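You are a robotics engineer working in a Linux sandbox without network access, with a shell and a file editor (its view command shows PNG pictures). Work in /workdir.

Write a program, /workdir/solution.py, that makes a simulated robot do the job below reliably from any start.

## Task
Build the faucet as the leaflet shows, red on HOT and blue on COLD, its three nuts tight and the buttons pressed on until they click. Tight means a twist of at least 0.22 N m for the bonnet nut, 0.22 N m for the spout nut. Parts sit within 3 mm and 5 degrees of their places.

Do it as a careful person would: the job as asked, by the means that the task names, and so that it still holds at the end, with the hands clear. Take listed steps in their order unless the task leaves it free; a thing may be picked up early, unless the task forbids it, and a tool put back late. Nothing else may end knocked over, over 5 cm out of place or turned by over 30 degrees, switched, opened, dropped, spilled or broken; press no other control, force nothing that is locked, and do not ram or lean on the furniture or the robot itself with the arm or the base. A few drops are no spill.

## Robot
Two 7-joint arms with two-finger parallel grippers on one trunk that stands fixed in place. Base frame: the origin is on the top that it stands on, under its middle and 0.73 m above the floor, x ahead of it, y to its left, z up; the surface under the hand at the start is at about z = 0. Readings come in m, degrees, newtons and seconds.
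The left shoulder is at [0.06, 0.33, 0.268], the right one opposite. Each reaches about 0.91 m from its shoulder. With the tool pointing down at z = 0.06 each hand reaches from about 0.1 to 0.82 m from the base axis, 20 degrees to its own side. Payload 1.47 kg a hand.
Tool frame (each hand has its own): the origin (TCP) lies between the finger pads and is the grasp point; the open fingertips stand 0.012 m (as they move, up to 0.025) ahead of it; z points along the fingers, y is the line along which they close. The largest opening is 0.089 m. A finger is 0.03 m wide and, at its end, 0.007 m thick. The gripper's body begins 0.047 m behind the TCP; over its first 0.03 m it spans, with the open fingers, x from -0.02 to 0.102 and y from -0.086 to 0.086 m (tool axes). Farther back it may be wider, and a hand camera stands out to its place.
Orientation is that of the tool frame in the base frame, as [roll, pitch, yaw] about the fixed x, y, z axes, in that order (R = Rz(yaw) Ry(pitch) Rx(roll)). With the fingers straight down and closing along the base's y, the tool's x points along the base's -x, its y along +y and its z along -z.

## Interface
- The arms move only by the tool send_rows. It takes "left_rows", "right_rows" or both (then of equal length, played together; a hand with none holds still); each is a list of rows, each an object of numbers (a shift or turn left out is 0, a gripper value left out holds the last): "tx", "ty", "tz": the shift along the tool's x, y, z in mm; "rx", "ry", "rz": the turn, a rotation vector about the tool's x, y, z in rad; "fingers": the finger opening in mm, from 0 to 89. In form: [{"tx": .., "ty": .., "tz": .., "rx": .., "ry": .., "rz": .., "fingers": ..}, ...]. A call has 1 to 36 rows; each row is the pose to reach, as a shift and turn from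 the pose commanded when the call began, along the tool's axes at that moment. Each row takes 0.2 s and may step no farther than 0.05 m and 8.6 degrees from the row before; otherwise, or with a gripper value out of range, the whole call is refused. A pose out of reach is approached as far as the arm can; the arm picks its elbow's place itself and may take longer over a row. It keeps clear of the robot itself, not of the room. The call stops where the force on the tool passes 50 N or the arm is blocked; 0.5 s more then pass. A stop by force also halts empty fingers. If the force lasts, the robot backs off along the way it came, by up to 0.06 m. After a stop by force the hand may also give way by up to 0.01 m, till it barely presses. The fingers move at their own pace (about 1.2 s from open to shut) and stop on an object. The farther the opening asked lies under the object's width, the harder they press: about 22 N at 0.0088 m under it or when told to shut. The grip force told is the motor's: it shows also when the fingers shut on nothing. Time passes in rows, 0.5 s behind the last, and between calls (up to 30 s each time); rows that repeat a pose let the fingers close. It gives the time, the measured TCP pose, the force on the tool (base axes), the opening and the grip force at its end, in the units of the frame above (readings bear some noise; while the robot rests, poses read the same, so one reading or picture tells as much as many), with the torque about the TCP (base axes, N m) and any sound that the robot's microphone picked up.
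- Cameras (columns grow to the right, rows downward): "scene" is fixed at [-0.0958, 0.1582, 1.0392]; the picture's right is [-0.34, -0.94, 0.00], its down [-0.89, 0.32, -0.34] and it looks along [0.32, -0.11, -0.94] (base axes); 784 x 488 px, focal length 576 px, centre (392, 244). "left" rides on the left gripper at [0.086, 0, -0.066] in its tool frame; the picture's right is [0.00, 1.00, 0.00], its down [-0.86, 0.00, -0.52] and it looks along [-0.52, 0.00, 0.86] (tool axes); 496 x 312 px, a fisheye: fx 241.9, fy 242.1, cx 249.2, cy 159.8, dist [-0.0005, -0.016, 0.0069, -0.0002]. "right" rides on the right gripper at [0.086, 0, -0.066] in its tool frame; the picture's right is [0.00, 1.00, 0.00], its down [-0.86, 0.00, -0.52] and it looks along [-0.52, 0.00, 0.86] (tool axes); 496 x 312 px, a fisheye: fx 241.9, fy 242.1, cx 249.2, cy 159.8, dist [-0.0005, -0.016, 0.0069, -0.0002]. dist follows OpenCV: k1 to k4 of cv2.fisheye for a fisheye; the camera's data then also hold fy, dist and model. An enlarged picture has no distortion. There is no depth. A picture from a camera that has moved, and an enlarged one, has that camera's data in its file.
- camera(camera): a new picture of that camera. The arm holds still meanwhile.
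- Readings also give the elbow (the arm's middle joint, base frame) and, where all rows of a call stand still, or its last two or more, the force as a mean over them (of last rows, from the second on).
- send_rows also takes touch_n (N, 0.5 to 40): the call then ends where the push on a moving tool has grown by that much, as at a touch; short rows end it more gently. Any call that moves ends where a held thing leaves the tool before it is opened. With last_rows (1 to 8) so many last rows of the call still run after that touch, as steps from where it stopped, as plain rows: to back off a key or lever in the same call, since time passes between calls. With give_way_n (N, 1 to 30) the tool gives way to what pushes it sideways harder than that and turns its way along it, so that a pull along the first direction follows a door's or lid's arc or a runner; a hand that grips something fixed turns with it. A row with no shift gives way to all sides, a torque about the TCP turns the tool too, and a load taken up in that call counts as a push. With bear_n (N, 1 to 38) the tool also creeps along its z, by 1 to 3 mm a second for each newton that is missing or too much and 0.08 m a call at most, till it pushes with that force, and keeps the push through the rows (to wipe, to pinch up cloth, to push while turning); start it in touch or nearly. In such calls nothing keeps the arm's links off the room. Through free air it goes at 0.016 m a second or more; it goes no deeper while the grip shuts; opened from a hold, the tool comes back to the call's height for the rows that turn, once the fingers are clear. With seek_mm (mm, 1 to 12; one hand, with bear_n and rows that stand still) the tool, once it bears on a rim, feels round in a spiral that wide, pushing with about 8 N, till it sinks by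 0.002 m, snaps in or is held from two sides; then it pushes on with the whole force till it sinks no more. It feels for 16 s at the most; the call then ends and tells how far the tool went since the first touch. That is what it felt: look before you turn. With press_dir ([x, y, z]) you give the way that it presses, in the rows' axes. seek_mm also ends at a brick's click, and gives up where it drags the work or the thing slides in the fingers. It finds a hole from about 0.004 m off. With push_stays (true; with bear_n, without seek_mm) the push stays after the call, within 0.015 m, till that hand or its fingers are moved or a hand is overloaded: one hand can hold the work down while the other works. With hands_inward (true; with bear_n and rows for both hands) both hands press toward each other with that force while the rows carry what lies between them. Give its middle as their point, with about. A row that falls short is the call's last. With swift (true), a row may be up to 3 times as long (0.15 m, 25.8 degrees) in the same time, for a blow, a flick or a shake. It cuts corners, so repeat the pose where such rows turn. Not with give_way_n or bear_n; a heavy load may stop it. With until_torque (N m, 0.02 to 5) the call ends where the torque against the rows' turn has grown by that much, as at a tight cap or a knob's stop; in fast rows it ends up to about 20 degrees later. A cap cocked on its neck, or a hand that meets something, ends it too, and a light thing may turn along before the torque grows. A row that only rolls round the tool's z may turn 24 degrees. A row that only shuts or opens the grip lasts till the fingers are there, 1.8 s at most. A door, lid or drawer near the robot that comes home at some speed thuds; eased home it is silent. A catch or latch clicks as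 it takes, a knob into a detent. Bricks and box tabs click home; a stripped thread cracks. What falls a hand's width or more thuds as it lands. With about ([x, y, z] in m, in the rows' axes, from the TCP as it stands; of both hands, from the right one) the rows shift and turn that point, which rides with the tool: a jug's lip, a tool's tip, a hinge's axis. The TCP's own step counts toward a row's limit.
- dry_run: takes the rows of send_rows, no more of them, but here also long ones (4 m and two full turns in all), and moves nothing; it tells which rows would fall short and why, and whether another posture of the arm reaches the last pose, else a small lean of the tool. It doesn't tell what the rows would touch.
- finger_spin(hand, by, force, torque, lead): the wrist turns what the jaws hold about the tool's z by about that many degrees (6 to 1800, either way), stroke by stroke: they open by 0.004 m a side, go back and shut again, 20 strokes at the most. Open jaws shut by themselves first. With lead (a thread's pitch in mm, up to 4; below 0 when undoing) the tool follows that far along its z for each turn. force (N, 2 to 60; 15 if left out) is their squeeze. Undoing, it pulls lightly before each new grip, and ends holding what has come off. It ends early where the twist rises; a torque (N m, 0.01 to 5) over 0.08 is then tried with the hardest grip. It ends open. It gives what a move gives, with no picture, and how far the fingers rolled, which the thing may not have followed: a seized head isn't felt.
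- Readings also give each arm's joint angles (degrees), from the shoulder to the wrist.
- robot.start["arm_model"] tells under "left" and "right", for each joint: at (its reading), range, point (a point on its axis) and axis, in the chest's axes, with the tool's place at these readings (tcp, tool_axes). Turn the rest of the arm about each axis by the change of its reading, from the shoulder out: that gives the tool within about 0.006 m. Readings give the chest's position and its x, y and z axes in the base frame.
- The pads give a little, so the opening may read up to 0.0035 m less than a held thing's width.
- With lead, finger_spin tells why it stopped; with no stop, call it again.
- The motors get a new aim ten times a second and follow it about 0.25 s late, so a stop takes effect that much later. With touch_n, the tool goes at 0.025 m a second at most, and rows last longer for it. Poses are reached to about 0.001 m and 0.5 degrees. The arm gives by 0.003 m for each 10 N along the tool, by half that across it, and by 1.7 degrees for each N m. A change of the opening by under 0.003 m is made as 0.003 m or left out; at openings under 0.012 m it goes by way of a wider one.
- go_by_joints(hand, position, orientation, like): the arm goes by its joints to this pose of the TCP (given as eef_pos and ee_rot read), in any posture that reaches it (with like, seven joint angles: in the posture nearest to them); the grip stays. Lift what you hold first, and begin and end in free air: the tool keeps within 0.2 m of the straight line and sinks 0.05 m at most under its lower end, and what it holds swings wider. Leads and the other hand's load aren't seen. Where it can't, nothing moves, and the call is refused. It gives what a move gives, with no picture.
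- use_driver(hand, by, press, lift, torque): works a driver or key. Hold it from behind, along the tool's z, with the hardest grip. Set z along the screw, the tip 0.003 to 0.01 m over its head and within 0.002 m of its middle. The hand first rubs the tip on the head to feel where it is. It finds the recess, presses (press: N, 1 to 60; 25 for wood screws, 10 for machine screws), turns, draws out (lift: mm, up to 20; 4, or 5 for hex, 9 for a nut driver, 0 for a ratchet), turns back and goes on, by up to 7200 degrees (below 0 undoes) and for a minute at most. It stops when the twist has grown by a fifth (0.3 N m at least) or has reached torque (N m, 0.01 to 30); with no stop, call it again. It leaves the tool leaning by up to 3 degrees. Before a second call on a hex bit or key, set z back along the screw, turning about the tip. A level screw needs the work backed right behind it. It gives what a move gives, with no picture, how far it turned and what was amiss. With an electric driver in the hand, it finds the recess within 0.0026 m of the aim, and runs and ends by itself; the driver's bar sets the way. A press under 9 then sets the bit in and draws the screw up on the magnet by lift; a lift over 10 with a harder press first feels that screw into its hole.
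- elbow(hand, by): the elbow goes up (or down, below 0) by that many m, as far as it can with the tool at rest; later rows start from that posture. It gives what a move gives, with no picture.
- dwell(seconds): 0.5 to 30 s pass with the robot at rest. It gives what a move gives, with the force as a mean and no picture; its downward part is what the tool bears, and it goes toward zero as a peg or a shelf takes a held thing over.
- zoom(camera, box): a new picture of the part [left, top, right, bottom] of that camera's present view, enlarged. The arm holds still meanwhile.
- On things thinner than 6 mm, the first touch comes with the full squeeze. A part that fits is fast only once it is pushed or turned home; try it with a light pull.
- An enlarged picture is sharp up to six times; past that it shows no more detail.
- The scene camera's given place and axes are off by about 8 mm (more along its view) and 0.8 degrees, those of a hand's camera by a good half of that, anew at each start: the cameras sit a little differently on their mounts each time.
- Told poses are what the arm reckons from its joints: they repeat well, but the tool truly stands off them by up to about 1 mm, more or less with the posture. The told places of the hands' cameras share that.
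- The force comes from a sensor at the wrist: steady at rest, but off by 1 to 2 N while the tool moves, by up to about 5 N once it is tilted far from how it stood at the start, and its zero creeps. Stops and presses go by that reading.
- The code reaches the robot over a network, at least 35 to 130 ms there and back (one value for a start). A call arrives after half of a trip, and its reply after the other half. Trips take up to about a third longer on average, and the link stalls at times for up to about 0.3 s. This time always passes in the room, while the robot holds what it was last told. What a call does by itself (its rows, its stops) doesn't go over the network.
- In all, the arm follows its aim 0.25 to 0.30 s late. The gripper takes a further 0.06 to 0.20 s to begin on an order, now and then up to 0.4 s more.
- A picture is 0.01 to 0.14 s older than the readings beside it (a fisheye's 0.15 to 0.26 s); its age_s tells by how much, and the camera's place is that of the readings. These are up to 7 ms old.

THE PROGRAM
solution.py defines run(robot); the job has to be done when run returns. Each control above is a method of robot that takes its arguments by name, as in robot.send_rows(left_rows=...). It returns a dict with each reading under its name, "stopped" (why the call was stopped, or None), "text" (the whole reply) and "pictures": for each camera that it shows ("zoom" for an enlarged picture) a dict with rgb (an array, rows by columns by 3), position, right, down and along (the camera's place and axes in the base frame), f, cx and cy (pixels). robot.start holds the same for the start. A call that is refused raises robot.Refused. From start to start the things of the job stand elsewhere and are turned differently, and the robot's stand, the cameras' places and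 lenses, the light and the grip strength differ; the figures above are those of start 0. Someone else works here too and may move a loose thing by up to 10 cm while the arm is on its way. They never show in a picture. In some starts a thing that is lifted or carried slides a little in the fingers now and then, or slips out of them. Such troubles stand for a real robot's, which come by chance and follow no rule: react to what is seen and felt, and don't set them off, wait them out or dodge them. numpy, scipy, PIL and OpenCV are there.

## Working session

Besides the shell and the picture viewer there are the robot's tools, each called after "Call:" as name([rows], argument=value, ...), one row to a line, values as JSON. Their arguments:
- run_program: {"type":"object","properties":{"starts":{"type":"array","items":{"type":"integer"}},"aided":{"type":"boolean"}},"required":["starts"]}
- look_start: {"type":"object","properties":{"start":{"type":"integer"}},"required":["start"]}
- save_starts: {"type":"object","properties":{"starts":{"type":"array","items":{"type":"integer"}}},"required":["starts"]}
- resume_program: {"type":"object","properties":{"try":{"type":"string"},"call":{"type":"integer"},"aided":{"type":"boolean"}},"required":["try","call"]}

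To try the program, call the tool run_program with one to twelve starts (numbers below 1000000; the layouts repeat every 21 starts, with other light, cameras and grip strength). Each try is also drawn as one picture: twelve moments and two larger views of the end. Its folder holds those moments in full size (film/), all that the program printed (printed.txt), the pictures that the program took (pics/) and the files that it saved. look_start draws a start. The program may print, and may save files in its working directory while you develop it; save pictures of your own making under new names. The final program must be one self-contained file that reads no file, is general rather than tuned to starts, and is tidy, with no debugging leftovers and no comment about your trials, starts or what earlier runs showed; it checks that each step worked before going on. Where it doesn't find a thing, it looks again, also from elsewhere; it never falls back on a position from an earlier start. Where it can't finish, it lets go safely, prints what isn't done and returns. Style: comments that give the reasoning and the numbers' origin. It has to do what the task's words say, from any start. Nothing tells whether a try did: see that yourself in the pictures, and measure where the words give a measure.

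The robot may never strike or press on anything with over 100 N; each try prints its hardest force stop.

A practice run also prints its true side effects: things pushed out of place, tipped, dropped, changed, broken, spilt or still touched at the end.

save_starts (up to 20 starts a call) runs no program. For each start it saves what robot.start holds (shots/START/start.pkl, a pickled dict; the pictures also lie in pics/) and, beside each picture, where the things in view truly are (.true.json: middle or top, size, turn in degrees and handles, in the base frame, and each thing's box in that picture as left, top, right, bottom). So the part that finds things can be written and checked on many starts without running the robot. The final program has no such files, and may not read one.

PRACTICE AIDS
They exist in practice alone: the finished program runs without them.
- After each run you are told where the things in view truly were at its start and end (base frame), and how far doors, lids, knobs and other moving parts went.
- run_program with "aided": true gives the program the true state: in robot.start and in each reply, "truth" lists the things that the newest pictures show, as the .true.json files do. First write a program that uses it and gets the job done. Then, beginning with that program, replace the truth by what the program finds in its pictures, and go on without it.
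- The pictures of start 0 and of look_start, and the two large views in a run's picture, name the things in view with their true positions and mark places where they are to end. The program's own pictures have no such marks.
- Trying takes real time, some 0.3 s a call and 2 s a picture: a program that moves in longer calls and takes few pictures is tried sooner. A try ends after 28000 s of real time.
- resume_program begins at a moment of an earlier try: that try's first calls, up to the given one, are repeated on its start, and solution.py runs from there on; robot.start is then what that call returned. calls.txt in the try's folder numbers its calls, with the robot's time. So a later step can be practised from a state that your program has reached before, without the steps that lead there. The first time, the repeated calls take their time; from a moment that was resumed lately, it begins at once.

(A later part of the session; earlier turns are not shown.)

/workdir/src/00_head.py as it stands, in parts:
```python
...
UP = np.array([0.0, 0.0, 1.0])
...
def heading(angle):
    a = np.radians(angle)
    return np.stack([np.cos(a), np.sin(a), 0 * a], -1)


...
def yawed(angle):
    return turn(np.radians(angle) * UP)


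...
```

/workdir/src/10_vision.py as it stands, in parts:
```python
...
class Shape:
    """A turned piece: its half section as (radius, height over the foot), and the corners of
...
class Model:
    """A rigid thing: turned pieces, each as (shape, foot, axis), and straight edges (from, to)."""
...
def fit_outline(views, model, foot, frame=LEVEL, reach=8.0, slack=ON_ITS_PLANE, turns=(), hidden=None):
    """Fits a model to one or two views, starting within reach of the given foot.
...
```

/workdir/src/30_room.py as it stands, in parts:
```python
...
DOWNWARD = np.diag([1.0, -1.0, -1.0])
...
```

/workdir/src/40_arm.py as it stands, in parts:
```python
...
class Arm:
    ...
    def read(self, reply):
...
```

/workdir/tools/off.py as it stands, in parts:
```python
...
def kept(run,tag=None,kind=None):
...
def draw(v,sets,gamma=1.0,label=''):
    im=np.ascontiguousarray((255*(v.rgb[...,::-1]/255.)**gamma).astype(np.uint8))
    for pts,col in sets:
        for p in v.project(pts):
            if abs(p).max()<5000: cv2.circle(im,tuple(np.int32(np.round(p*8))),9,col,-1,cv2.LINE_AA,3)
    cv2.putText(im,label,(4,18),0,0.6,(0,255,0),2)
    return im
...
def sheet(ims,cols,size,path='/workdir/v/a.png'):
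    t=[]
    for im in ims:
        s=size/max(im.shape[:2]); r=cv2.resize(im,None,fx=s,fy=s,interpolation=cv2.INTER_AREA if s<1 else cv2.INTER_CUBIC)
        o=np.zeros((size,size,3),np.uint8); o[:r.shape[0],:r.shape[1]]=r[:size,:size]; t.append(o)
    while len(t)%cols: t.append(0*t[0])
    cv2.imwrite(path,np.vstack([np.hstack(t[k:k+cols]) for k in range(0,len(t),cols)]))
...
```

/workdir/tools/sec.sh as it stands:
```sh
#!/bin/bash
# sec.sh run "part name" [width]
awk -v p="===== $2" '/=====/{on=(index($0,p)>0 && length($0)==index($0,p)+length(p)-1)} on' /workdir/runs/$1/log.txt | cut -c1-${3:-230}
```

Call:
run_program(starts=[22,29,5,6], aided=true)

```text
start 22: the program ran to its end; ended at 296 s after 167 calls; force stops 0; side effects: none; picture: runs/035_start22/film.png
truly, at the start (base frame, m): cover plate middle [0.223, 0.018, 0.007], turned -76.0 degrees; valve seal middle [0.089, -0.14, 0.007], turned -86.0 degrees; hot cartridge middle [0.155, 0.223, 0.037], turned -104.0 degrees; valve shroud middle [0.259, -0.172, 0.025], turned -69.0 degrees; cross handle middle [0.389, 0.097, 0.008], turned -95.0 degrees; valve seal middle [0.148, -0.224, 0.007], turned -108.0 degrees; cold cartridge middle [0.179, 0.32, 0.037], turned -104.0 degrees; valve shroud middle [0.194, -0.311, 0.025], turned -105.0 degrees; cross handle middle [0.459, 0.294, 0.008], turned -32.0 degrees; spray diverter middle [0.167, 0.271, 0.022], turned -104.0 degrees; bearing ring middle [0.425, -0.289, 0.004], turned -70.0 degrees; swivel spout middle [0.377, 0.409, 0.056], turned -90.0 degrees; bonnet nut middle [0.262, 0.211, 0.009], turned -114.0 degrees; hot button middle [0.335, -0.24, 0.006], turned -83.0 degrees; bonnet nut middle [0.261, 0.275, 0.009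], turned -85.0 degrees; cold button middle [0.4, -0.108, 0.006], turned -81.0 degrees
truly, at the end (base frame, m): 
Trouble with the plate: it slipped out of the fingers
Trouble with the plate: no hand can get there
Trouble with the plate: no hand can get there
Trouble with the plate: it is not where it was seen
Trouble with the plate: no hand can get there
Trouble with the plate: no hand can get there
Trouble with the plate: no hand can get there
Trouble with the plate: no hand can get there
Trouble with the plate: no hand can get there
Trouble with the plate: no hand can get there
Giving up: 10 attempts at the plate have failed
Not done: plate, diverter, hot seal, cold seal, hot cartridge, cold cartridge, ring, hot bonnet nut, cold bonnet nut, spout, hot shroud, cold shroud, spout nut, hot handle, cold handle, hot button, cold button

start 29: the program ran to its end; ended at 975 s after 426 calls; force stops 0; side effects: none; picture: runs/035_start29/film.png
truly, at the start (base frame, m): cover plate middle [0.165, -0.016, 0.007], turned -110.0 degrees; valve seal middle [0.228, -0.232, 0.007], turned -67.0 degrees; hot cartridge middle [0.182, 0.181, 0.037], turned -99.0 degrees; valve shroud middle [0.287, -0.22, 0.025], turned -74.0 degrees; cross handle middle [0.383, 0.181, 0.008], turned -80.0 degrees; valve seal middle [0.146, -0.282, 0.007], turned -88.0 degrees; cold cartridge middle [0.198, 0.28, 0.037], turned -99.0 degrees; valve shroud middle [0.236, -0.33, 0.025], turned -64.0 degrees; cross handle middle [0.44, 0.274, 0.008], turned -46.0 degrees; spray diverter middle [0.19, 0.231, 0.022], turned -99.0 degrees; bearing ring middle [0.405, -0.223, 0.004], turned -99.0 degrees; swivel spout middle [0.274, 0.401, 0.056], turned -81.0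 degrees; bonnet nut middle [0.265, 0.204, 0.009], turned -95.0 degrees; hot button middle [0.302, -0.279, 0.006], turned -116.0 degrees; bonnet nut middle [0.264, 0.292, 0.009], turned -103.0 degrees; cold button middle [0.35, -0.254, 0.006], turned -99.0 degrees
truly, at the end (base frame, m): cover plate middle [0.31, 0.001, 0.07], turned -90.0 degrees; valve seal middle [0.31, -0.103, 0.08], turned -61.0 degrees; hot cartridge middle [0.31, 0.102, 0.119], turned -100.0 degrees; valve shroud middle [0.31, 0.102, 0.102], turned -59.0 degrees; cross handle middle [0.31, -0.102, 0.135], turned 180.0 degrees; valve seal middle [0.31, 0.102, 0.08], turned -110.0 degrees; cold cartridge middle [0.31, -0.102, 0.119], turned -140.0 degrees; valve shroud middle [0.31, -0.102, 0.102], turned -19.0 degrees; cross handle middle [0.31, 0.102, 0.135], turned -90.0 degrees; spray diverter middle [0.31, 0.0, 0.116], turned -128.0 degrees; bearing ring middle [0.31, 0.0, 0.081], turned -25.0 degrees; swivel spout middle [0.228, 0.001, 0.127], turned -91.0 degrees; bonnet nut middle [0.31, -0.102, 0.109], turned -138.0 degrees; hot button middle [0.31, 0.102, 0.151], turned -92.0 degrees; bonnet nut middle [0.31, 0.102, 0.109], turned -83.0 degrees; cold button middle [0.31, -0.102, 0.149], turned -69.0 degrees
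The faucet is built.

start 5: the program ran to its end; ended at 1024 s after 428 calls; force stops 0; side effects: none; picture: runs/035_start5/film.png
truly, at the start (base frame, m): cover plate middle [0.212, 0.02, 0.007], turned -75.0 degrees; valve seal middle [0.061, -0.081, 0.007], turned -87.0 degrees; hot cartridge middle [0.164, 0.206, 0.037], turned -116.0 degrees; valve shroud middle [0.261, -0.208, 0.025], turned -79.0 degrees; cross handle middle [0.382, 0.133, 0.008], turned -44.0 degrees; valve seal middle [0.056, -0.137, 0.007], turned -123.0 degrees; cold cartridge middle [0.207, 0.296, 0.037], turned -116.0 degrees; valve shroud middle [0.265, -0.331, 0.025], turned -89.0 degrees; cross handle middle [0.41, 0.304, 0.008], turned -23.0 degrees; spray diverter middle [0.185, 0.251, 0.022], turned -116.0 degrees; bearing ring middle [0.405, -0.259, 0.004], turned -116.0 degrees; swivel spout middle [0.375, 0.421, 0.056], turned -74.0 degrees; bonnet nut middle [0.276, 0.207, 0.009], turned -88.0 degrees; hot button middle [0.321, -0.326, 0.006], turned -74.0 degrees; bonnet nut middle [0.279, 0.268, 0.009], turned -90.0 degrees; cold button middle [0.337, -0.173, 0.006], turned -126.0 degrees
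truly, at the end (base frame, m): cover plate middle [0.31, 0.0, 0.07], turned -90.0 degrees; valve seal middle [0.309, -0.102, 0.08], turned -121.0 degrees; hot cartridge middle [0.31, 0.102, 0.119], turned -115.0 degrees; valve shroud middle [0.31, -0.102, 0.102], turned -64.0 degrees; cross handle middle [0.31, -0.102, 0.135], turned -88.0 degrees; valve seal middle [0.311, 0.102, 0.08], turned -61.0 degrees; cold cartridge middle [0.31, -0.102, 0.119], turned -160.0 degrees; valve shroud middle [0.31, 0.102, 0.102], turned -30.0 degrees; cross handle middle [0.31, 0.102, 0.135], turned -91.0 degrees; spray diverter middle [0.31, 0.0, 0.116], turned -134.0 degrees; bearing ring middle [0.31, 0.0, 0.081], turned -117.0 degrees; swivel spout middle [0.228, 0.002, 0.127], turned -91.0 degrees; bonnet nut middle [0.31, -0.102, 0.109], turned -143.0 degrees; hot button middle [0.31, 0.102, 0.149], turned -14.0 degrees; bonnet nut middle [0.31, 0.102, 0.109], turned -134.0 degrees; cold button middle [0.31, -0.102, 0.151], turned -6.0 degrees
The faucet is built.

start 6: the program ran to its end; ended at 1085 s after 481 calls; force stops 0; side effects: none; picture: runs/035_start6/film.png
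truly, at the start (base frame, m): cover plate middle [0.21, -0.071, 0.007], turned -117.0 degrees; valve seal middle [0.25, -0.239, 0.007], turned -106.0 degrees; hot cartridge middle [0.185, 0.166, 0.037], turned -120.0 degrees; valve shroud middle [0.34, -0.247, 0.025], turned -116.0 degrees; cross handle middle [0.459, 0.16, 0.008], turned -89.0 degrees; valve seal middle [0.206, -0.228, 0.007], turned -112.0 degrees; cold cartridge middle [0.236, 0.252, 0.037], turned -120.0 degrees; valve shroud middle [0.336, -0.36, 0.025], turned -72.0 degrees; cross handle middle [0.487, 0.251, 0.008], turned -22.0 degrees; spray diverter middle [0.211, 0.209, 0.022], turned -120.0 degrees; bearing ring middle [0.461, -0.371, 0.004], turned -100.0 degrees; swivel spout middle [0.37, 0.384, 0.056], turned -90.0 degrees; bonnet nut middle [0.319, 0.167, 0.009], turned -104.0 degrees; hot button middle [0.485, -0.288, 0.006], turned -96.0 degrees; bonnet nut middle [0.311, 0.265, 0.009], turned -82.0 degrees; cold button middle [0.483, -0.229, 0.006], turned -114.0 degrees
truly, at the end (base frame, m): cover plate middle [0.36, -0.049, 0.07], turned -90.0 degrees; valve seal middle [0.36, 0.053, 0.08], turned -172.0 degrees; hot cartridge middle [0.36, 0.052, 0.119], turned -110.0 degrees; valve shroud middle [0.36, 0.052, 0.102], turned -11.0 degrees; cross handle middle [0.36, -0.153, 0.135], turned -179.0 degrees; valve seal middle [0.36, -0.151, 0.08], turned -110.0 degrees; cold cartridge middle [0.36, -0.152, 0.119], turned -162.0 degrees; valve shroud middle [0.36, -0.152, 0.102], turned -27.0 degrees; cross handle middle [0.361, 0.052, 0.135], turned -91.0 degrees; spray diverter middle [0.36, -0.05, 0.116], turned -136.0 degrees; bearing ring middle [0.36, -0.05, 0.081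], turned -53.0 degrees; swivel spout middle [0.278, -0.047, 0.127], turned -92.0 degrees; bonnet nut middle [0.36, 0.052, 0.109], turned -110.0 degrees; hot button middle [0.36, 0.052, 0.151], turned -125.0 degrees; bonnet nut middle [0.36, -0.152, 0.109], turned -148.0 degrees; cold button middle [0.36, -0.152, 0.149], turned -145.0 degrees
Trouble with the hot bonnet nut: the fingers did not close on it
Trouble with the hot bonnet nut: it is not where it was seen
The faucet is built.
```

```bash
cd /workdir; cut -c1-220 runs/035_start22/log.txt | sed -n '28,110p'
```

```text
[88 102s] found button blue (0.92 0.40 0.00 0.00 0.00 0.00)
[88 102s] found button red (0.90 0.48 0.43 0.10 0.10 0.06)
[88 102s] found seal black (0.88 0.88 0.19 0.18 0.16 0.16)
[88 102s] found cartridge blue (0.63 0.34 0.34 0.00 0.00 0.00)
[88 102s] found cartridge red (0.60 0.25 0.02 0.01 0.00 0.00)
[88 102s] found diverter white (0.62)
[88 102s] found spout chrome (0.64 0.48 0.18 0.17 0.00)
[88 102s] found plate chrome (0.80 0.54 0.52)
[88 102s] found shroud chrome (0.66 0.64 0.20 0.07 0.02 0.00)
[88 102s] found handle chrome (0.64 0.57 0.00)
[88 102s] found spout nut chrome (0.57 0.34 0.19 0.05 0.03 0.03)
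[88 102s] ===== plate cpu 83.29
[91 138s] slide plate right ([226.4  16.5  42.1] 160 -22 0.00) [-43.5  11.6   0. ]
[94 144s] look plate 0.66 [223.4  20.3   0.1] off [1.5 2.2 0.1] yaw 104.09 103.76
[98 153s] slid 10.00 [-53.2  14.5  -4.7] [ 0.6 -0.7  0.3]
[101 155s] plan plate right ([179.8  32.1 105. ] 104.09 0.00 0.00) end 0 pitch 0.00
[104 158s] look plate 0.62 [182.   29.8  -0.1] off [ 2.2 -2.4 -0.1] yaw 103.82 104.09
[107 163s] gripped plate 54.10 21.70 [-0.4 -0.1  0.4]
[110 167s]    reply (stopped in row 9 (right hand): the held thing left the tool)
[110 167s] DROPPED plate [309.1   0.8 144.8] ([309.1   0.6 172. ] 90.20 0.20 0.10)
[111 170s] PRINT Trouble with the plate: it slipped out of the fingers
[111 170s] ===== plate cpu 84.94
[115 172s] on post plate 0.06 [-0.5  0.4 -1.9] best (0.15 [310.6   0.3 107.9]) yaw 103.95 (([166.  24.   7.] 0.00 -103.00 180))
[121 184s] leads plate left (200 105) ((0.31 [180. 130.   0.]) (0.00 [ 42. 250.   0.]) (0.76 [144. -74.   0.]) (0.54 [180. 136.   0.]) (0.00 [270. -32.   0.]))
[129 217s] ways ((0.44 5) (0.45 6) (0.42 177))
[129 217s] inspect plate [144. -74.   0.] 0.44 -> 0.45 [142.8 -76.7   1.8] tilt 6.31 (([166.  24.   7.] 0.00 -103.00 180))
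[130 217s] slide plate left ([138.3 -78.4  41.4] 200 22 0.00) [39.  22.5  0. ]
[133 224s] look plate 0.44 [142.4 -75.9  -5.1] off [-1.2  1.   0. ] yaw 73.92 76.76
[137 233s] slid 10.00 [47.6 27.8 -5. ] [-0.2  0.1  0.3]
[139 235s] PRINT Trouble with the plate: no hand can get there
[139 235s] ===== plate cpu 115.92
[142 243s] slide plate right ([179.7 -57.6  41.4] 80 -22 0.00) [ 0. 25.  0.]
[145 248s] look plate 0.38 [175.6 -74.4  -5.2] off [ -5.7 -21.4  -0. ] yaw 85.58 73.92
[149 256s] slid 10.00 [-0.4 34.8 -5.3] [-0.7 -0.1 -0.2]
[151 259s] PRINT Trouble with the plate: no hand can get there
[151 259s] ===== plate cpu 117.24
[154 266s] slide plate left ([172.  -53.7  41.4] 240 22 0.00) [12.5 21.7  0. ]
[157 272s] look plate 0.24 [177.4 -47.   -5.1] off [2.2 2.6 0. ] yaw 85.60 85.58
[157 272s] PRINT Trouble with the plate: it is not where it was seen
[157 272s] ===== plate cpu 118.53
[165 281s] ways ((0.42 90) (0.42 91) (0.32 89))
[165 281s] inspect plate [174.4 -49.6   0. ] 0.53 -> 0.42 [292.5   4.6  22.4] tilt 90.59 (([181.  23.   7.] 0.00 -94.00 180))
[165 281s] PRINT Trouble with the plate: no hand can get there
[165 281s] ===== plate cpu 126.29
[165 281s] PRINT Trouble with the plate: no hand can get there
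[165 281s] ===== plate cpu 127.25
[165 281s] PRINT Trouble with the plate: no hand can get there
[165 281s] ===== plate cpu 128.21
[165 281s] PRINT Trouble with the plate: no hand can get there
[165 281s] ===== plate cpu 129.15
[165 281s] PRINT Trouble with the plate: no hand can get there
[165 281s] ===== plate cpu 130.08
[165 281s] PRINT Trouble with the plate: no hand can get there
[165 281s] PRINT Giving up: 10 attempts at the plate have failed
[167 296s] PRINT Not done: plate, diverter, hot seal, cold seal, hot cartridge, cold cartridge, ring, hot bonnet nut, cold bonnet nut, spout, hot shroud, cold shroud, spout nut, hot handle, cold handle, hot button, cold 
```

```bash
cd /workdir; cut -c1-250 runs/035_start29/log.txt | sed -n '28,400p' | grep -v "plan\|gripped" | cut -c1-200 | head -150
```

```text
[88 99s] found button red (0.87 0.50 0.45 0.22 0.14 0.11)
[88 99s] found button blue (0.94 0.48 0.47 0.11 0.00 0.00)
[88 99s] found seal black (0.92 0.90 0.26 0.13 0.12 0.10)
[88 99s] found cartridge red (0.73 0.02 0.00 0.00 0.00 0.00)
[88 99s] found cartridge blue (0.74 0.28 0.00 0.00 0.00 0.00)
[88 99s] found diverter white (0.69)
[88 99s] found spout chrome (0.64 0.47 0.20 0.14 0.00)
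[88 99s] found plate chrome (0.85 0.52 0.51 0.35)
[88 99s] found shroud chrome (0.72 0.71 0.34 0.29 0.22 0.07)
[88 99s] found handle chrome (0.61 0.56 0.00)
[88 99s] found spout nut chrome (0.69 0.36 0.29 0.06 0.03 0.00)
[88 99s] ===== plate cpu 81.66
[92 132s] look plate 0.66 [164.6 -18.1  -0.3] off [ 1.6 -1.  -0.3] yaw 69.63 69.62
[99 141s] in hand plate 0.56 shift [-0.3 -0.4 -0. ] gap 54.10 TRUE shift [-1.9  0.7 -0.2] tilt 0
[102 152s] lowered plate [-0.1 -0.3 62.9] force [-0.6  0.3 -0.6] (-90.30 -0.10 -0.10) TRUE shift [-2.3  0.  -0.1] tilt 0
[106 155s] on post plate 0.43 [-0.1  0.3  0.4] best (0.43 [309.9  -0.6  63.5]) yaw 89.49 (([310.   1.  70.] 63.00 -90.00 0))
[106 155s] ===== diverter cpu 82.67
[110 160s] look diverter 0.56 [191.1 229.6   4.9] off [ 1.4 -0.9 -0.1] yaw 0.00 0.00
[117 169s] in hand diverter 0.72 shift [-0.6  0.2 -0.9] gap 12.40 TRUE shift [-1.4 -1.6 -1.1] tilt 1
[119 175s] lowered diverter [ -0.    0.1 103.3] force [-1.1  1.3  3.2] (-45.10 -24.00 0.00) TRUE shift [-1.5 -1.3 -0.1] tilt 1
[124 178s] on post diverter 0.55 [0.2 0.  0.4] best (0.55 [310.3  -0.9  99.4]) yaw -30.10 (([310.   0. 116.] 99.00 -128.00 0))
[124 178s] ===== hot seal cpu 83.47
[130 190s] look hot seal 0.66 [ 147.3 -279.7    0.8] off [4.2 2.7 0.8] yaw 0.00 0.00
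[134 196s] outward [0.4 0.4 6.3] [ 13.4 -10.3  26.8 166.5   0.3  62.5  -7. ]
[138 202s] in hand hot seal 0.44 shift [-0.4 -1.2  0. ] gap 15.60 TRUE shift [-2.1  0.7  1.1] tilt 1
[140 206s] lowered hot seal [ -0.2   1.1 106.2] force [1.9 0.5 7.4] (64.86 -39.90 0.08) TRUE shift [-2.3  0.6  0.9] tilt 1
[141 215s]    reply (the right tool went since the first touch: [0.001, 0.0012, -0.0038] stopped in row 2 (right hand): it sank and bears again, or is held from two sides)
[141 215s] sought hot seal [  1.    2.  102.4] force [ 0.3 -1.2  0.9]
[143 217s] lowered hot seal [  1.2   2.  102.6] force [ 0.3 -1.5  2.4] (64.62 -40.20 -0.50) TRUE shift [-2.1  0.3  1.2] tilt 0
[147 221s] bore 1.00 0.00 (([ 228. -232.    7.] 0.00 -67.00 0) ([310. 102.  80.] 73.00 -110.00 0))
[147 221s] ===== cold seal cpu 84.11
[151 226s] look cold seal 0.71 [ 227.9 -230.9    0.1] off [3.1 2.2 0.1] yaw 0.00 0.00
[158 235s] in hand cold seal 0.33 shift [ 0.3  1.3 -0.2] gap 16.00 TRUE shift [-1.2  0.8  0.3] tilt 1
[160 238s] lowered cold seal [  0.4   0.3 101.9] force [0.6 0.2 1.1] (44.63 -16.10 -0.19) TRUE shift [-1.3  0.6  0.3] tilt 1
[164 243s] bore 1.00 0.00 (([ 310. -103.   80.] 73.00 -61.00 0) ([310. 102.  80.] 73.00 -110.00 0))
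[164 243s] ===== hot cartridge cpu 84.85
[170 253s] look hot cartridge 0.77 [183.2 180.2   5.2] off [2.  0.2 0.2] yaw 0.00 0.00
[177 263s] in hand hot cartridge 0.78 shift [ 0.1  0.2 -0.3] gap 8.80 TRUE shift [-1.  -0.6  0.2] tilt 0
[179 269s] lowered hot cartridge [ 0.3 -0.5 87.3] force [-0.8  0.5  1.8] (-44.99 -16.00 -0.10) TRUE shift [-1.2 -0.7  0.7] tilt 0
[184 272s] on post hot cartridge 0.79 [0.6 0.2 0.7] best (0.79 [310.9 101.1  87.9]) yaw 0.03 (([310. 102. 119.] 87.00 -100.00 0))
[184 272s] ===== cold cartridge cpu 85.81
[188 276s] look cold cartridge 0.68 [199.6 278.9   5.1] off [ 1.2 -1.7  0.1] yaw 0.00 0.00
[195 287s] in hand cold cartridge 0.77 shift [0.2 0.2 0. ] gap 8.80 TRUE shift [-0.2 -0.9  0.1] tilt 0
[197 293s] lowered cold cartridge [ 0.6 -0.1 87.5] force [-1.1  1.9  2.7] (-55.28 -24.00 -0.09) TRUE shift [-0.8 -0.8  0.9] tilt 0
[202 297s] on post cold cartridge 0.79 [ 0.8 -0.6  0.5] best (0.79 [ 310.1 -103.9   87.6]) yaw -40.26 (([ 310. -102.  119.] 87.00 -140.00 0))
[202 297s] ===== ring cpu 86.60
[208 308s] look ring 0.93 [ 405.3 -221.5    0.3] off [-0.7  0.6  0.3] yaw 0.00 0.00
[215 318s] in hand ring 0.74 shift [ 0.2 -0.1 -0.2] gap 39.60 TRUE shift [-1.6 -0.2  0. ] tilt 0
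[218 328s] lowered ring [-0.2  0.2 77. ] force [ 0.3 -0.1  1.3] (89.90 0.30 0.20) TRUE shift [-1.3  0.2 -0. ] tilt 0
[222 331s] on post ring 0.57 [-0.6  0.1  0.2] best (0.57 [309.4   1.2  77.2]) yaw 74.90 (([310.   0.  81.] 77.00 -23.00 0))
[222 331s] ===== hot bonnet nut cpu 87.77
[226 336s] look hot bonnet nut 0.78 [263.8 293.5   0.3] off [0.1 2.9 0.3] yaw 0.00 0.00
[233 346s] in hand hot bonnet nut 0.60 shift [ 0.  -0.5  0.1] gap 38.10 TRUE shift [ 0.1 -0.1  0.3] tilt 1
[235 354s] lowered hot bonnet nut [  0.7  -0.2 107. ] force [ 0.6 -2.3  0.1] (44.67 -8.20 0.40) TRUE shift [-0.9  0.5  0.6] tilt 0
[239 424s]    reply (fingers rolled: 1040.0 strokes: 7)
[239 424s] spin ([310.2 103.1 130.3] -95.40 0.50 0.10) 103.29 57.10 (0.06 -0.06 0.00)
[240 472s]    reply (fingers rolled: 411.0 strokes: 5 stopped: the twist at the wrist rose to the torque asked for)
[240 472s] spin ([310.2 103.6 128.8] 82.90 -0.30 -0.10) 101.79 57.10 (0.02 0.06 -0.01)
[243 473s] on post hot bonnet nut 0.51 [0.2 0.3 0.4] best (0.51 [309.9 103.7 102.1]) yaw 44.64 (([265. 204.   9.] 0.00 -95.00 0) ([310. 102. 109.] 101.00 -83.00 0))
[243 473s] ===== cold bonnet nut cpu 88.77
[247 476s] look cold bonnet nut 0.79 [265.3 204.6   0.1] off [0.1 0.6 0.1] yaw 0.00 0.00
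[254 486s] in hand cold bonnet nut 0.58 shift [ 0.  -0.1 -0. ] gap 38.40 TRUE shift [-0.7 -0.   0.3] tilt 1
[256 495s] lowered cold bonnet nut [  0.1   0.4 107.5] force [-0.9 -0.1  0.5] (49.60 0.30 -0.70) TRUE shift [-1.2  0.9  1. ] tilt 0
[260 564s]    reply (fingers rolled: 1110.0 strokes: 7)
[260 564s] spin ([ 310.6 -100.7  129.8] -160.90 0.70 -0.60) 102.78 57.10 (0.06 -0.01 -0.01)
[261 602s]    reply (fingers rolled: 309.0 strokes: 4 stopped: the twist at the wrist rose to the torque asked for)
[261 602s] spin ([ 310.3 -100.4  128.6] -92.80 -0.30 -0.60) 101.58 57.10 (0.08 0.02 0.00)
[264 603s] on post cold bonnet nut 0.56 [-0.  -1.   0.3] best (0.57 [ 310.1 -102.   101.7]) yaw -25.40 (([ 310. -102.  109.] 101.00 -138.00 0) ([310. 102. 109.] 101.00 -83.00 0))
[264 603s] ===== spout cpu 89.88
[270 612s] look spout 0.74 [356.6 412.3  14.8] off [ 0.2 -2.4  0.3] yaw -171.82 -168.77
[277 624s] in hand spout 0.56 shift [ 0.4 -0.3  0.3] gap 17.70 TRUE shift [ 0.3 -1.1 -0.4] tilt 1
[279 633s] lowered spout [ 0.6 -0.1 85.1] force [-0.7  0.6 -0.7] (1.79 -7.70 0.10) TRUE shift [-0.4 -0.7  0.2] tilt 0
[280 633s] on post spout 0.76 [ 0.  -0.6 -0.8] best (0.81 [310.3  -1.7  87.7]) yaw -178.25 (([227.  -3. 126.] 84.00 -88.00 0))
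[286 652s] pressed spout 1.08 [-0.9  1.4  1.9]
[286 652s] ===== hot shroud cpu 90.52
[290 656s] look hot shroud 0.80 [ 286.9 -221.     0.2] off [-1.3 -1.8  0.2] yaw 0.00 0.00
[297 667s] in hand hot shroud 0.82 shift [ 0.1  0.2 -0.2] gap 47.30 TRUE shift [-0.9 -0.6 -0.5] tilt 1
[300 680s] lowered hot shroud [ 0.6 -0.4 76.7] force [-0.7  0.6  1.7] (-45.50 0.10 0.30) TRUE shift [-1.5 -0.6 -0.3] tilt 0
[304 683s] on post hot shroud 0.73 [-0.1 -0.7  0.9] best (0.73 [310.1 100.3  77.9]) yaw 14.50 (([310. 102. 102.] 77.00 -59.00 0) ([ 236. -330.   25.] 0.00 -64.00 0))
[304 683s] ===== cold shroud cpu 91.72
[310 692s] look cold shroud 0.88 [ 236.5 -329.2   -0.3] off [ 0.5 -0.5 -0.3] yaw 0.00 0.00
[317 703s] in hand cold shroud 0.80 shift [-0.1 -0.3  0.1] gap 47.90 TRUE shift [-1.5  0.5  0.8] tilt 0
[320 716s] lowered cold shroud [-0.1 -0.3 76.8] force [ 0.  -1.   2.8] (44.73 -16.10 -0.19) TRUE shift [-0.6  0.7 -0. ] tilt 0
[324 719s] on post cold shroud 0.69 [-0.  -0.   0.8] best (0.69 [ 310.1 -100.9   77.8]) yaw 44.76 (([310. 102. 102.] 77.00 -59.00 0) ([ 310. -102.  102.] 77.00 -19.00 0))
[324 719s] ===== spout nut cpu 92.64
[328 724s] look spout nut 0.73 [ 427.9 -149.1    0.3] off [-0.1  0.2  0.3] yaw 0.00 0.00
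[335 734s] in hand spout nut 0.55 shift [-0.3 -0.6  0.3] gap 36.70 
[337 738s] lowered spout nut [  0.3  -0.  123.3] force [-0.1 -0.6 -0.6] (44.90 0.10 -0.00) 
[341 807s]    reply (fingers rolled: 1050.0 strokes: 7)
[341 807s] spin ([309.9   1.1 151.2] -105.60 -0.20 0.40) 119.04 54.70 (-0.05 -0.03 0.00)
[342 855s]    reply (fingers rolled: 412.0 strokes: 5 stopped: the twist at the wrist rose to the torque asked for)
[342 855s] spin ([310.2   1.3 148.9] 69.10 -0.00 -0.30) 116.74 55.30 (0.06 -0.02 0.00)
[345 856s] on post spout nut 0.66 [ 0.2  0.2 -0.1] best (0.66 [310.2   1.3 116.9]) yaw 89.90 ()
[348 858s] spout yaw -2.00 (([228.   1. 127.] 85.00 -91.00 0)) 179.75
[348 858s] ===== hot handle cpu 94.20
[354 868s] look hot handle 0.74 [440.6 272.5  -0.4] off [ 0.5 -0.5 -0.4] yaw 43.35 43.88
[361 877s] in hand hot handle 0.62 shift [-0.2  0.2  0.6] gap 43.50 TRUE shift [-0.9 -0.8  0.1] tilt 0
[363 883s] lowered hot handle [  0.   -0.2 126.9] force [-1.1  0.7  1.9] (-45.30 -0.00 0.10) TRUE shift [-1.  -0.7 -0.1] tilt 0
[367 886s] on post hot handle 0.54 [-0.1  0.5 -0.7] best (0.54 [310.1 101.5 126.3]) yaw -0.16 (([383. 181.   8.] 0.00 -80.00 0) ([310. 102. 135.] 127.00 -90.00 0))
[367 886s] ===== cold handle cpu 94.89
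[371 890s] look cold handle 0.67 [382.4 179.1  -0.4] off [ 0.2 -1.2 -0.4] yaw 9.75 10.87
[378 901s] in hand cold handle 0.67 shift [0.5 0.3 0.9] gap 44.00 TRUE shift [ 0.5 -0.3  0.8] tilt 0
[380 907s] lowered cold handle [  0.2   0.6 126.8] force [-1.2  1.2  1.8] (-45.50 0.00 0.10) TRUE shift [-0.1 -0.8 -0.2] tilt 3
[384 909s] on post cold handle 0.54 [ 0.3  0.5 -1.2] best (0.55 [ 309.6 -102.8  125.9]) yaw -90.59 (([ 310. -102.  135.] 127.00 180.00 0) ([310. 102. 135.] 127.00 -90.00 0))
[384 909s] ===== hot button cpu 95.55
[388 913s] look hot button 0.95 [ 302.  -279.8    0.1] off [-0.2 -2.4  0.1] yaw 0.00 0.00
[395 924s] in hand hot button 0.71 shift [-1.3  0.1  0.4] gap 16.80 TRUE shift [-1.  -0.7 -0.3] tilt 0
[397 927s] lowered hot button [  0.8  -0.4 144.1] force [-2.3  2.   4.5] (-50.40 0.10 -0.00) TRUE shift [-1.7 -0.2  0.1] tilt 0
[398 929s]    reply (heard: snap)
[402 936s] pressed hot button 0.17 [-8.4  7.5 20. ]
[402 936s] ===== cold button cpu 96.42
[404 942s] short [ 1.9 -0.   9. ] [  5.9 -24.1 -52.  106.  -18.9  89.5 -73. ]
[409 948s] look cold button 0.91 [ 350.2 -253.6    0.1] off [-0.2 -0.1  0.1] yaw 0.00 0.00
[416 957s] in hand cold button 0.68 shift [-1.2  0.2  1.4] gap 16.80 TRUE shift [-0.7  0.9  0.5] tilt 0
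[418 960s] lowered cold button [  0.4  -0.4 144.9] force [-2.2 -2.9  6.6] (44.80 -0.10 -0.30) TRUE shift [-0.8  0.2  0.9] tilt 0
[423 968s]    reply (heard: snap)
[423 968s] pressed cold button -1.47 [-4.9 -4.7 17. ]
[425 974s] short [ 0.3 -0.2  4.7] [ -6.9 -18.7 -43.4 105.6 -13.1  88.1 -78.1]
[426 975s] PRINT The faucet is built.
```

```bash
cd /workdir; tools/sec.sh 035_start6 "hot bonnet nut" 200; cat > /tmp/v.py <<'EOF'
exec(open('/workdir/tools/off.py').read())
K=[k for k in kept('035_start22') if int(k[0].split(':')[1])>110]
_print([(k[0],k[1]) for k in K])
sheet([draw(k[2],[],label=k[0]) for k in K[:12]],4,400)
EOF
python3 /tmp/v.py
```

```text
[('035s22:115', 'plate'), ('035s22:121', 'left'), ('035s22:121', 'left'), ('035s22:125', 'plate'), ('035s22:129', 'plate'), ('035s22:129', 'plate'), ('035s22:133', 'plate'), ('035s22:145', 'plate'), ('035s22:157', 'plate'), ('035s22:161', 'plate'), ('035s22:165', 'plate'), ('035s22:165', 'plate')]
```

View /workdir/v/a.png

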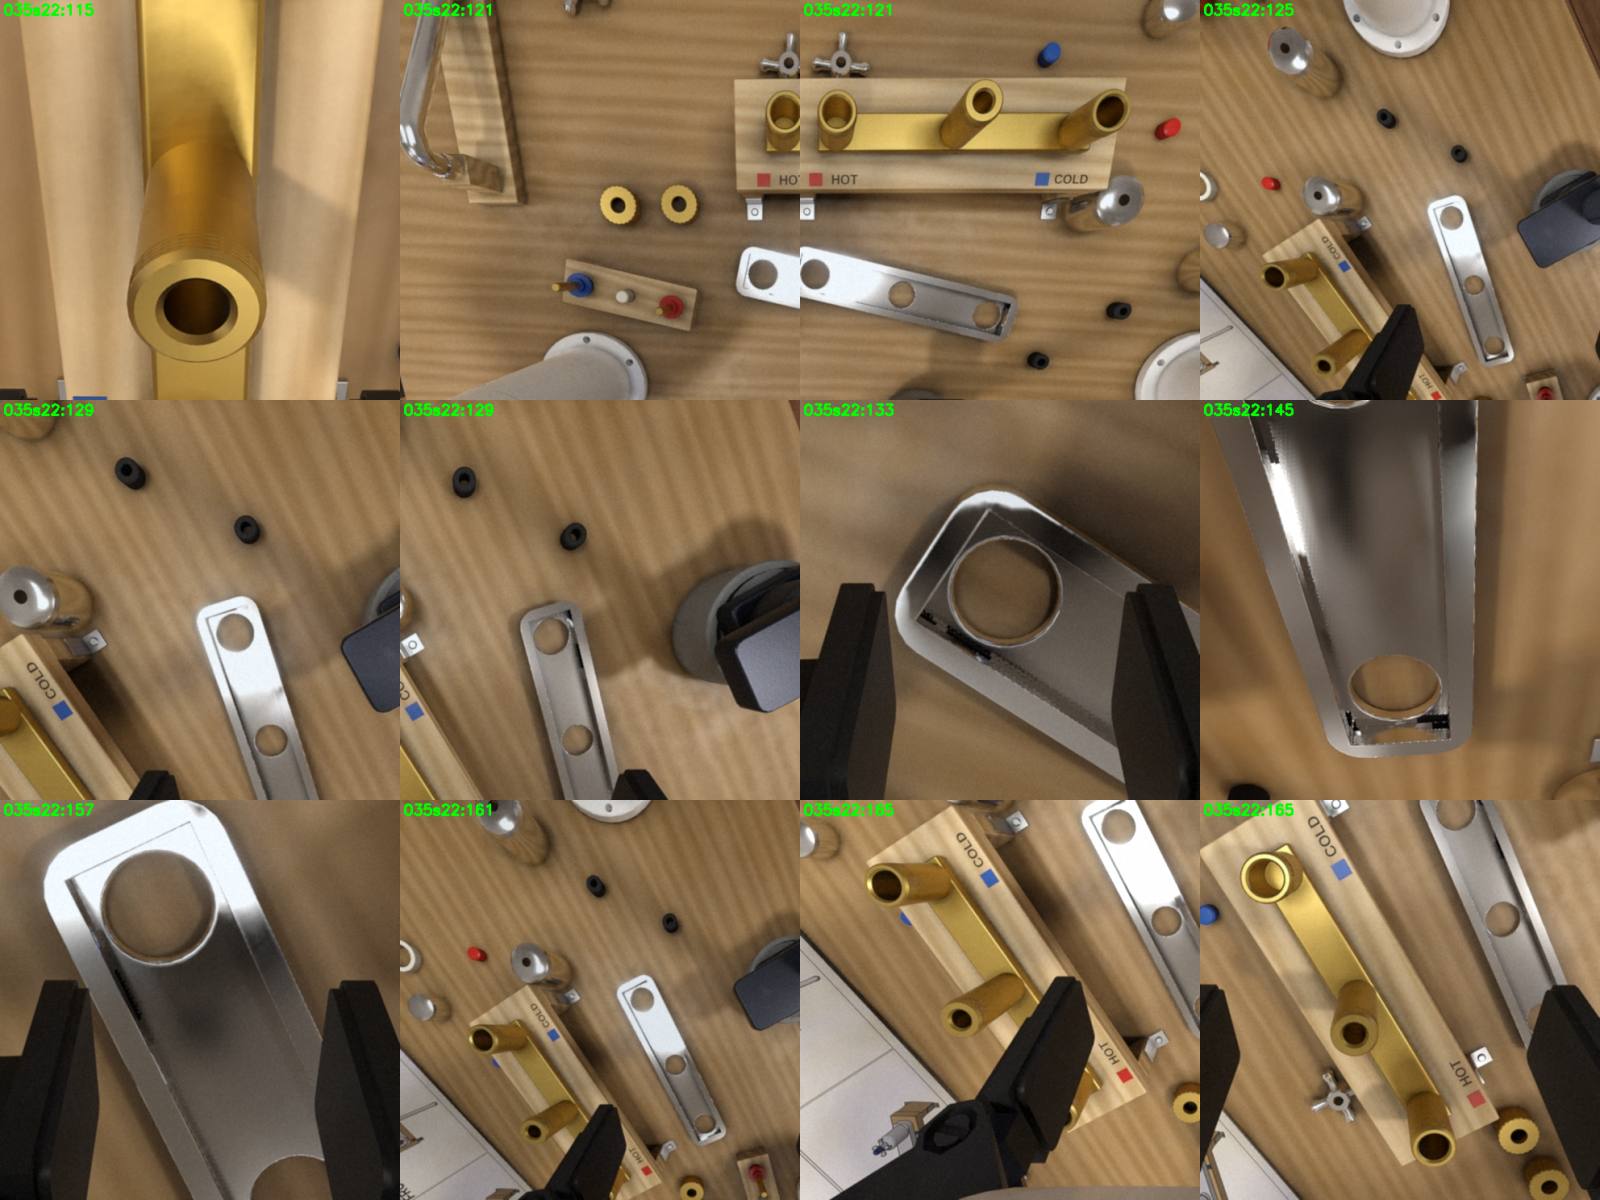

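```bash
cd /workdir; tools/sec.sh 035_start6 "hot bonnet nut cpu" 200; sed -i 's/on=(index($0,p)>0 && length($0)==index($0,p)+length(p)-1)/on=(index($0,p " cpu")>0)/' tools/sec.sh;  tools/sec.sh 035_start6 "hot bonnet nut" 200; cat > /tmp/v.py <<'EOF'
exec(open('/workdir/tools/off.py').read())
K={k[0].split(':')[1]:k[2] for k in kept('035_start22')}
def ring(r,z,x): return np.array([x,0,z])+r*heading(np.arange(0,360,12.))
def rect(a,b,z): return np.vstack([np.linspace((-a,s*b,z),(a,s*b,z),60) for s in (-1,1)]+[np.linspace((s*a,-b,z),(s*a,b,z),14) for s in (-1,1)])
ims=[]
for c,mid,yaw in (('133',(166,24),77),('157',(181,23),86)):
    v=K[c]; fr=yawed(yaw)@DOWNWARD; M=Model((Shape([(15.5,11),(15.5,14),(26,14),(26,11)],(0,1)),(-102,0,0),UP))
    f=fit_outline([v],M,np.array([*mid,14.]),fr,6); _print(f.score,f.foot)
    T=lambda p:f.foot+p@fr.T
    ims.append(draw(v,[(T(ring(15.5,11,-102)),(0,255,0)),(T(ring(15.5,14,-102)),(0,0,255)),(T(rect(129,27,0)),(255,0,0)),(T(rect(123,21,0)),(255,0,255)),(T(rect(123,21,11)),(0,255,255))],0.8))
for c in ('94','104'): ims.append(draw(K[c],[],0.8))
sheet(ims,2,750)
EOF
python3 /tmp/v.py
```

```text
[217 323s] ===== hot bonnet nut cpu 91.05
[220 330s] plan hot bonnet nut left ([319.1 167.6 105. ] -30.00 0.00 0.00) end 0 pitch 0.00
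[223 334s] look hot bonnet nut 0.76 [319.2 167.    0. ] off [ 0.1 -0.5  0. ] yaw 0.00 0.00
[226 339s] gripped hot bonnet nut 0.00 20.20 [ 0.  -0.4  0. ]
[228 341s] PRINT Trouble with the hot bonnet nut: the fingers did not close on it
[228 341s] ===== hot bonnet nut cpu 91.98
[229 341s] plan hot bonnet nut left ([319.2 167.  105. ] -105.00 0.00 0.00) end 0 pitch 0.00
[232 345s] look hot bonnet nut 0.00 [314.7 180.    0. ] off [-4.4 13.   0. ] yaw 0.00 0.00
[232 345s] PRINT Trouble with the hot bonnet nut: it is not where it was seen
[232 345s] ===== hot bonnet nut cpu 92.84
[236 348s] not at [319.2 167.    0. ] ()
[240 352s] leads hot bonnet nut left (335 230) ((0.04 [228. 256.   0.]) (0.12 [216. 226.   0.]) (0.19 [246. 232.   0.]) (0.15 [192. 208.   0.]) (0.89 [252. 112.   0.]) (0.24 [240. 262.   0.]) (0.20 [1
[250 374s] ways ((0.82 1) (0.82 1) (0.31 178))
[250 374s] inspect hot bonnet nut [252. 112.   0.] 0.88 -> 0.82 [250.3 111.7   8.2] tilt 1.15 (([249. 110.   9.] 0.00 -98.00 0) ([311. 265.   9.] 0.00 -82.00 0))
[253 383s] plan hot bonnet nut left ([250.3 111.7 105. ] -60.00 0.00 0.00) end 0 pitch 0.00
[256 387s] look hot bonnet nut 0.79 [250.1 109.6   0.1] off [-0.3 -2.1  0.1] yaw -0.00 -0.00
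[259 392s] gripped hot bonnet nut 38.40 24.90 [-0.1 -0.2 -0.1]
[263 396s] in hand hot bonnet nut 0.58 shift [-0.2  0.1  0.1] gap 38.40 TRUE shift [-0.8 -0.4  0.2] tilt 0
[265 405s] lowered hot bonnet nut [ -0.2  -0.  107.2] force [-0.3 -1.1 -0.2] (-55.00 0.20 -0.10) TRUE shift [-0.5  0.   0.6] tilt 0
[269 473s]    reply (fingers rolled: 1040.0 strokes: 7)
[269 473s] spin ([359.9  51.5 128.9] 164.40 -0.80 -0.10) 101.88 58.00 (0.02 0.01 -0.01)
[270 534s]    reply (fingers rolled: 527.0 strokes: 7)
[270 534s] spin ([360.1  51.8 126.5] -63.10 -0.10 0.30) 99.48 57.70 (0.00 -0.02 0.01)
[271 547s]    reply (fingers rolled: 1.0 strokes: 2 stopped: the twist at the wrist rose to the torque asked for)
[271 547s] spin ([360.4  51.3 126.3] -65.00 0.00 0.20) 99.28 57.10 (-0.02 0.00 0.01)
[274 548s] on post hot bonnet nut 0.56 [ 0.3 -0.   0.1] best (0.56 [360.8  51.5 101.4]) yaw 5.00 (([360.  52. 109.] 101.00 -110.00 0) ([311. 265.   9.] 0.00 -82.00 0))
0.9695905176771275 [164.6  24.3  14. ]
0.9408199162686851 [179.7  23.6  14. ]
```

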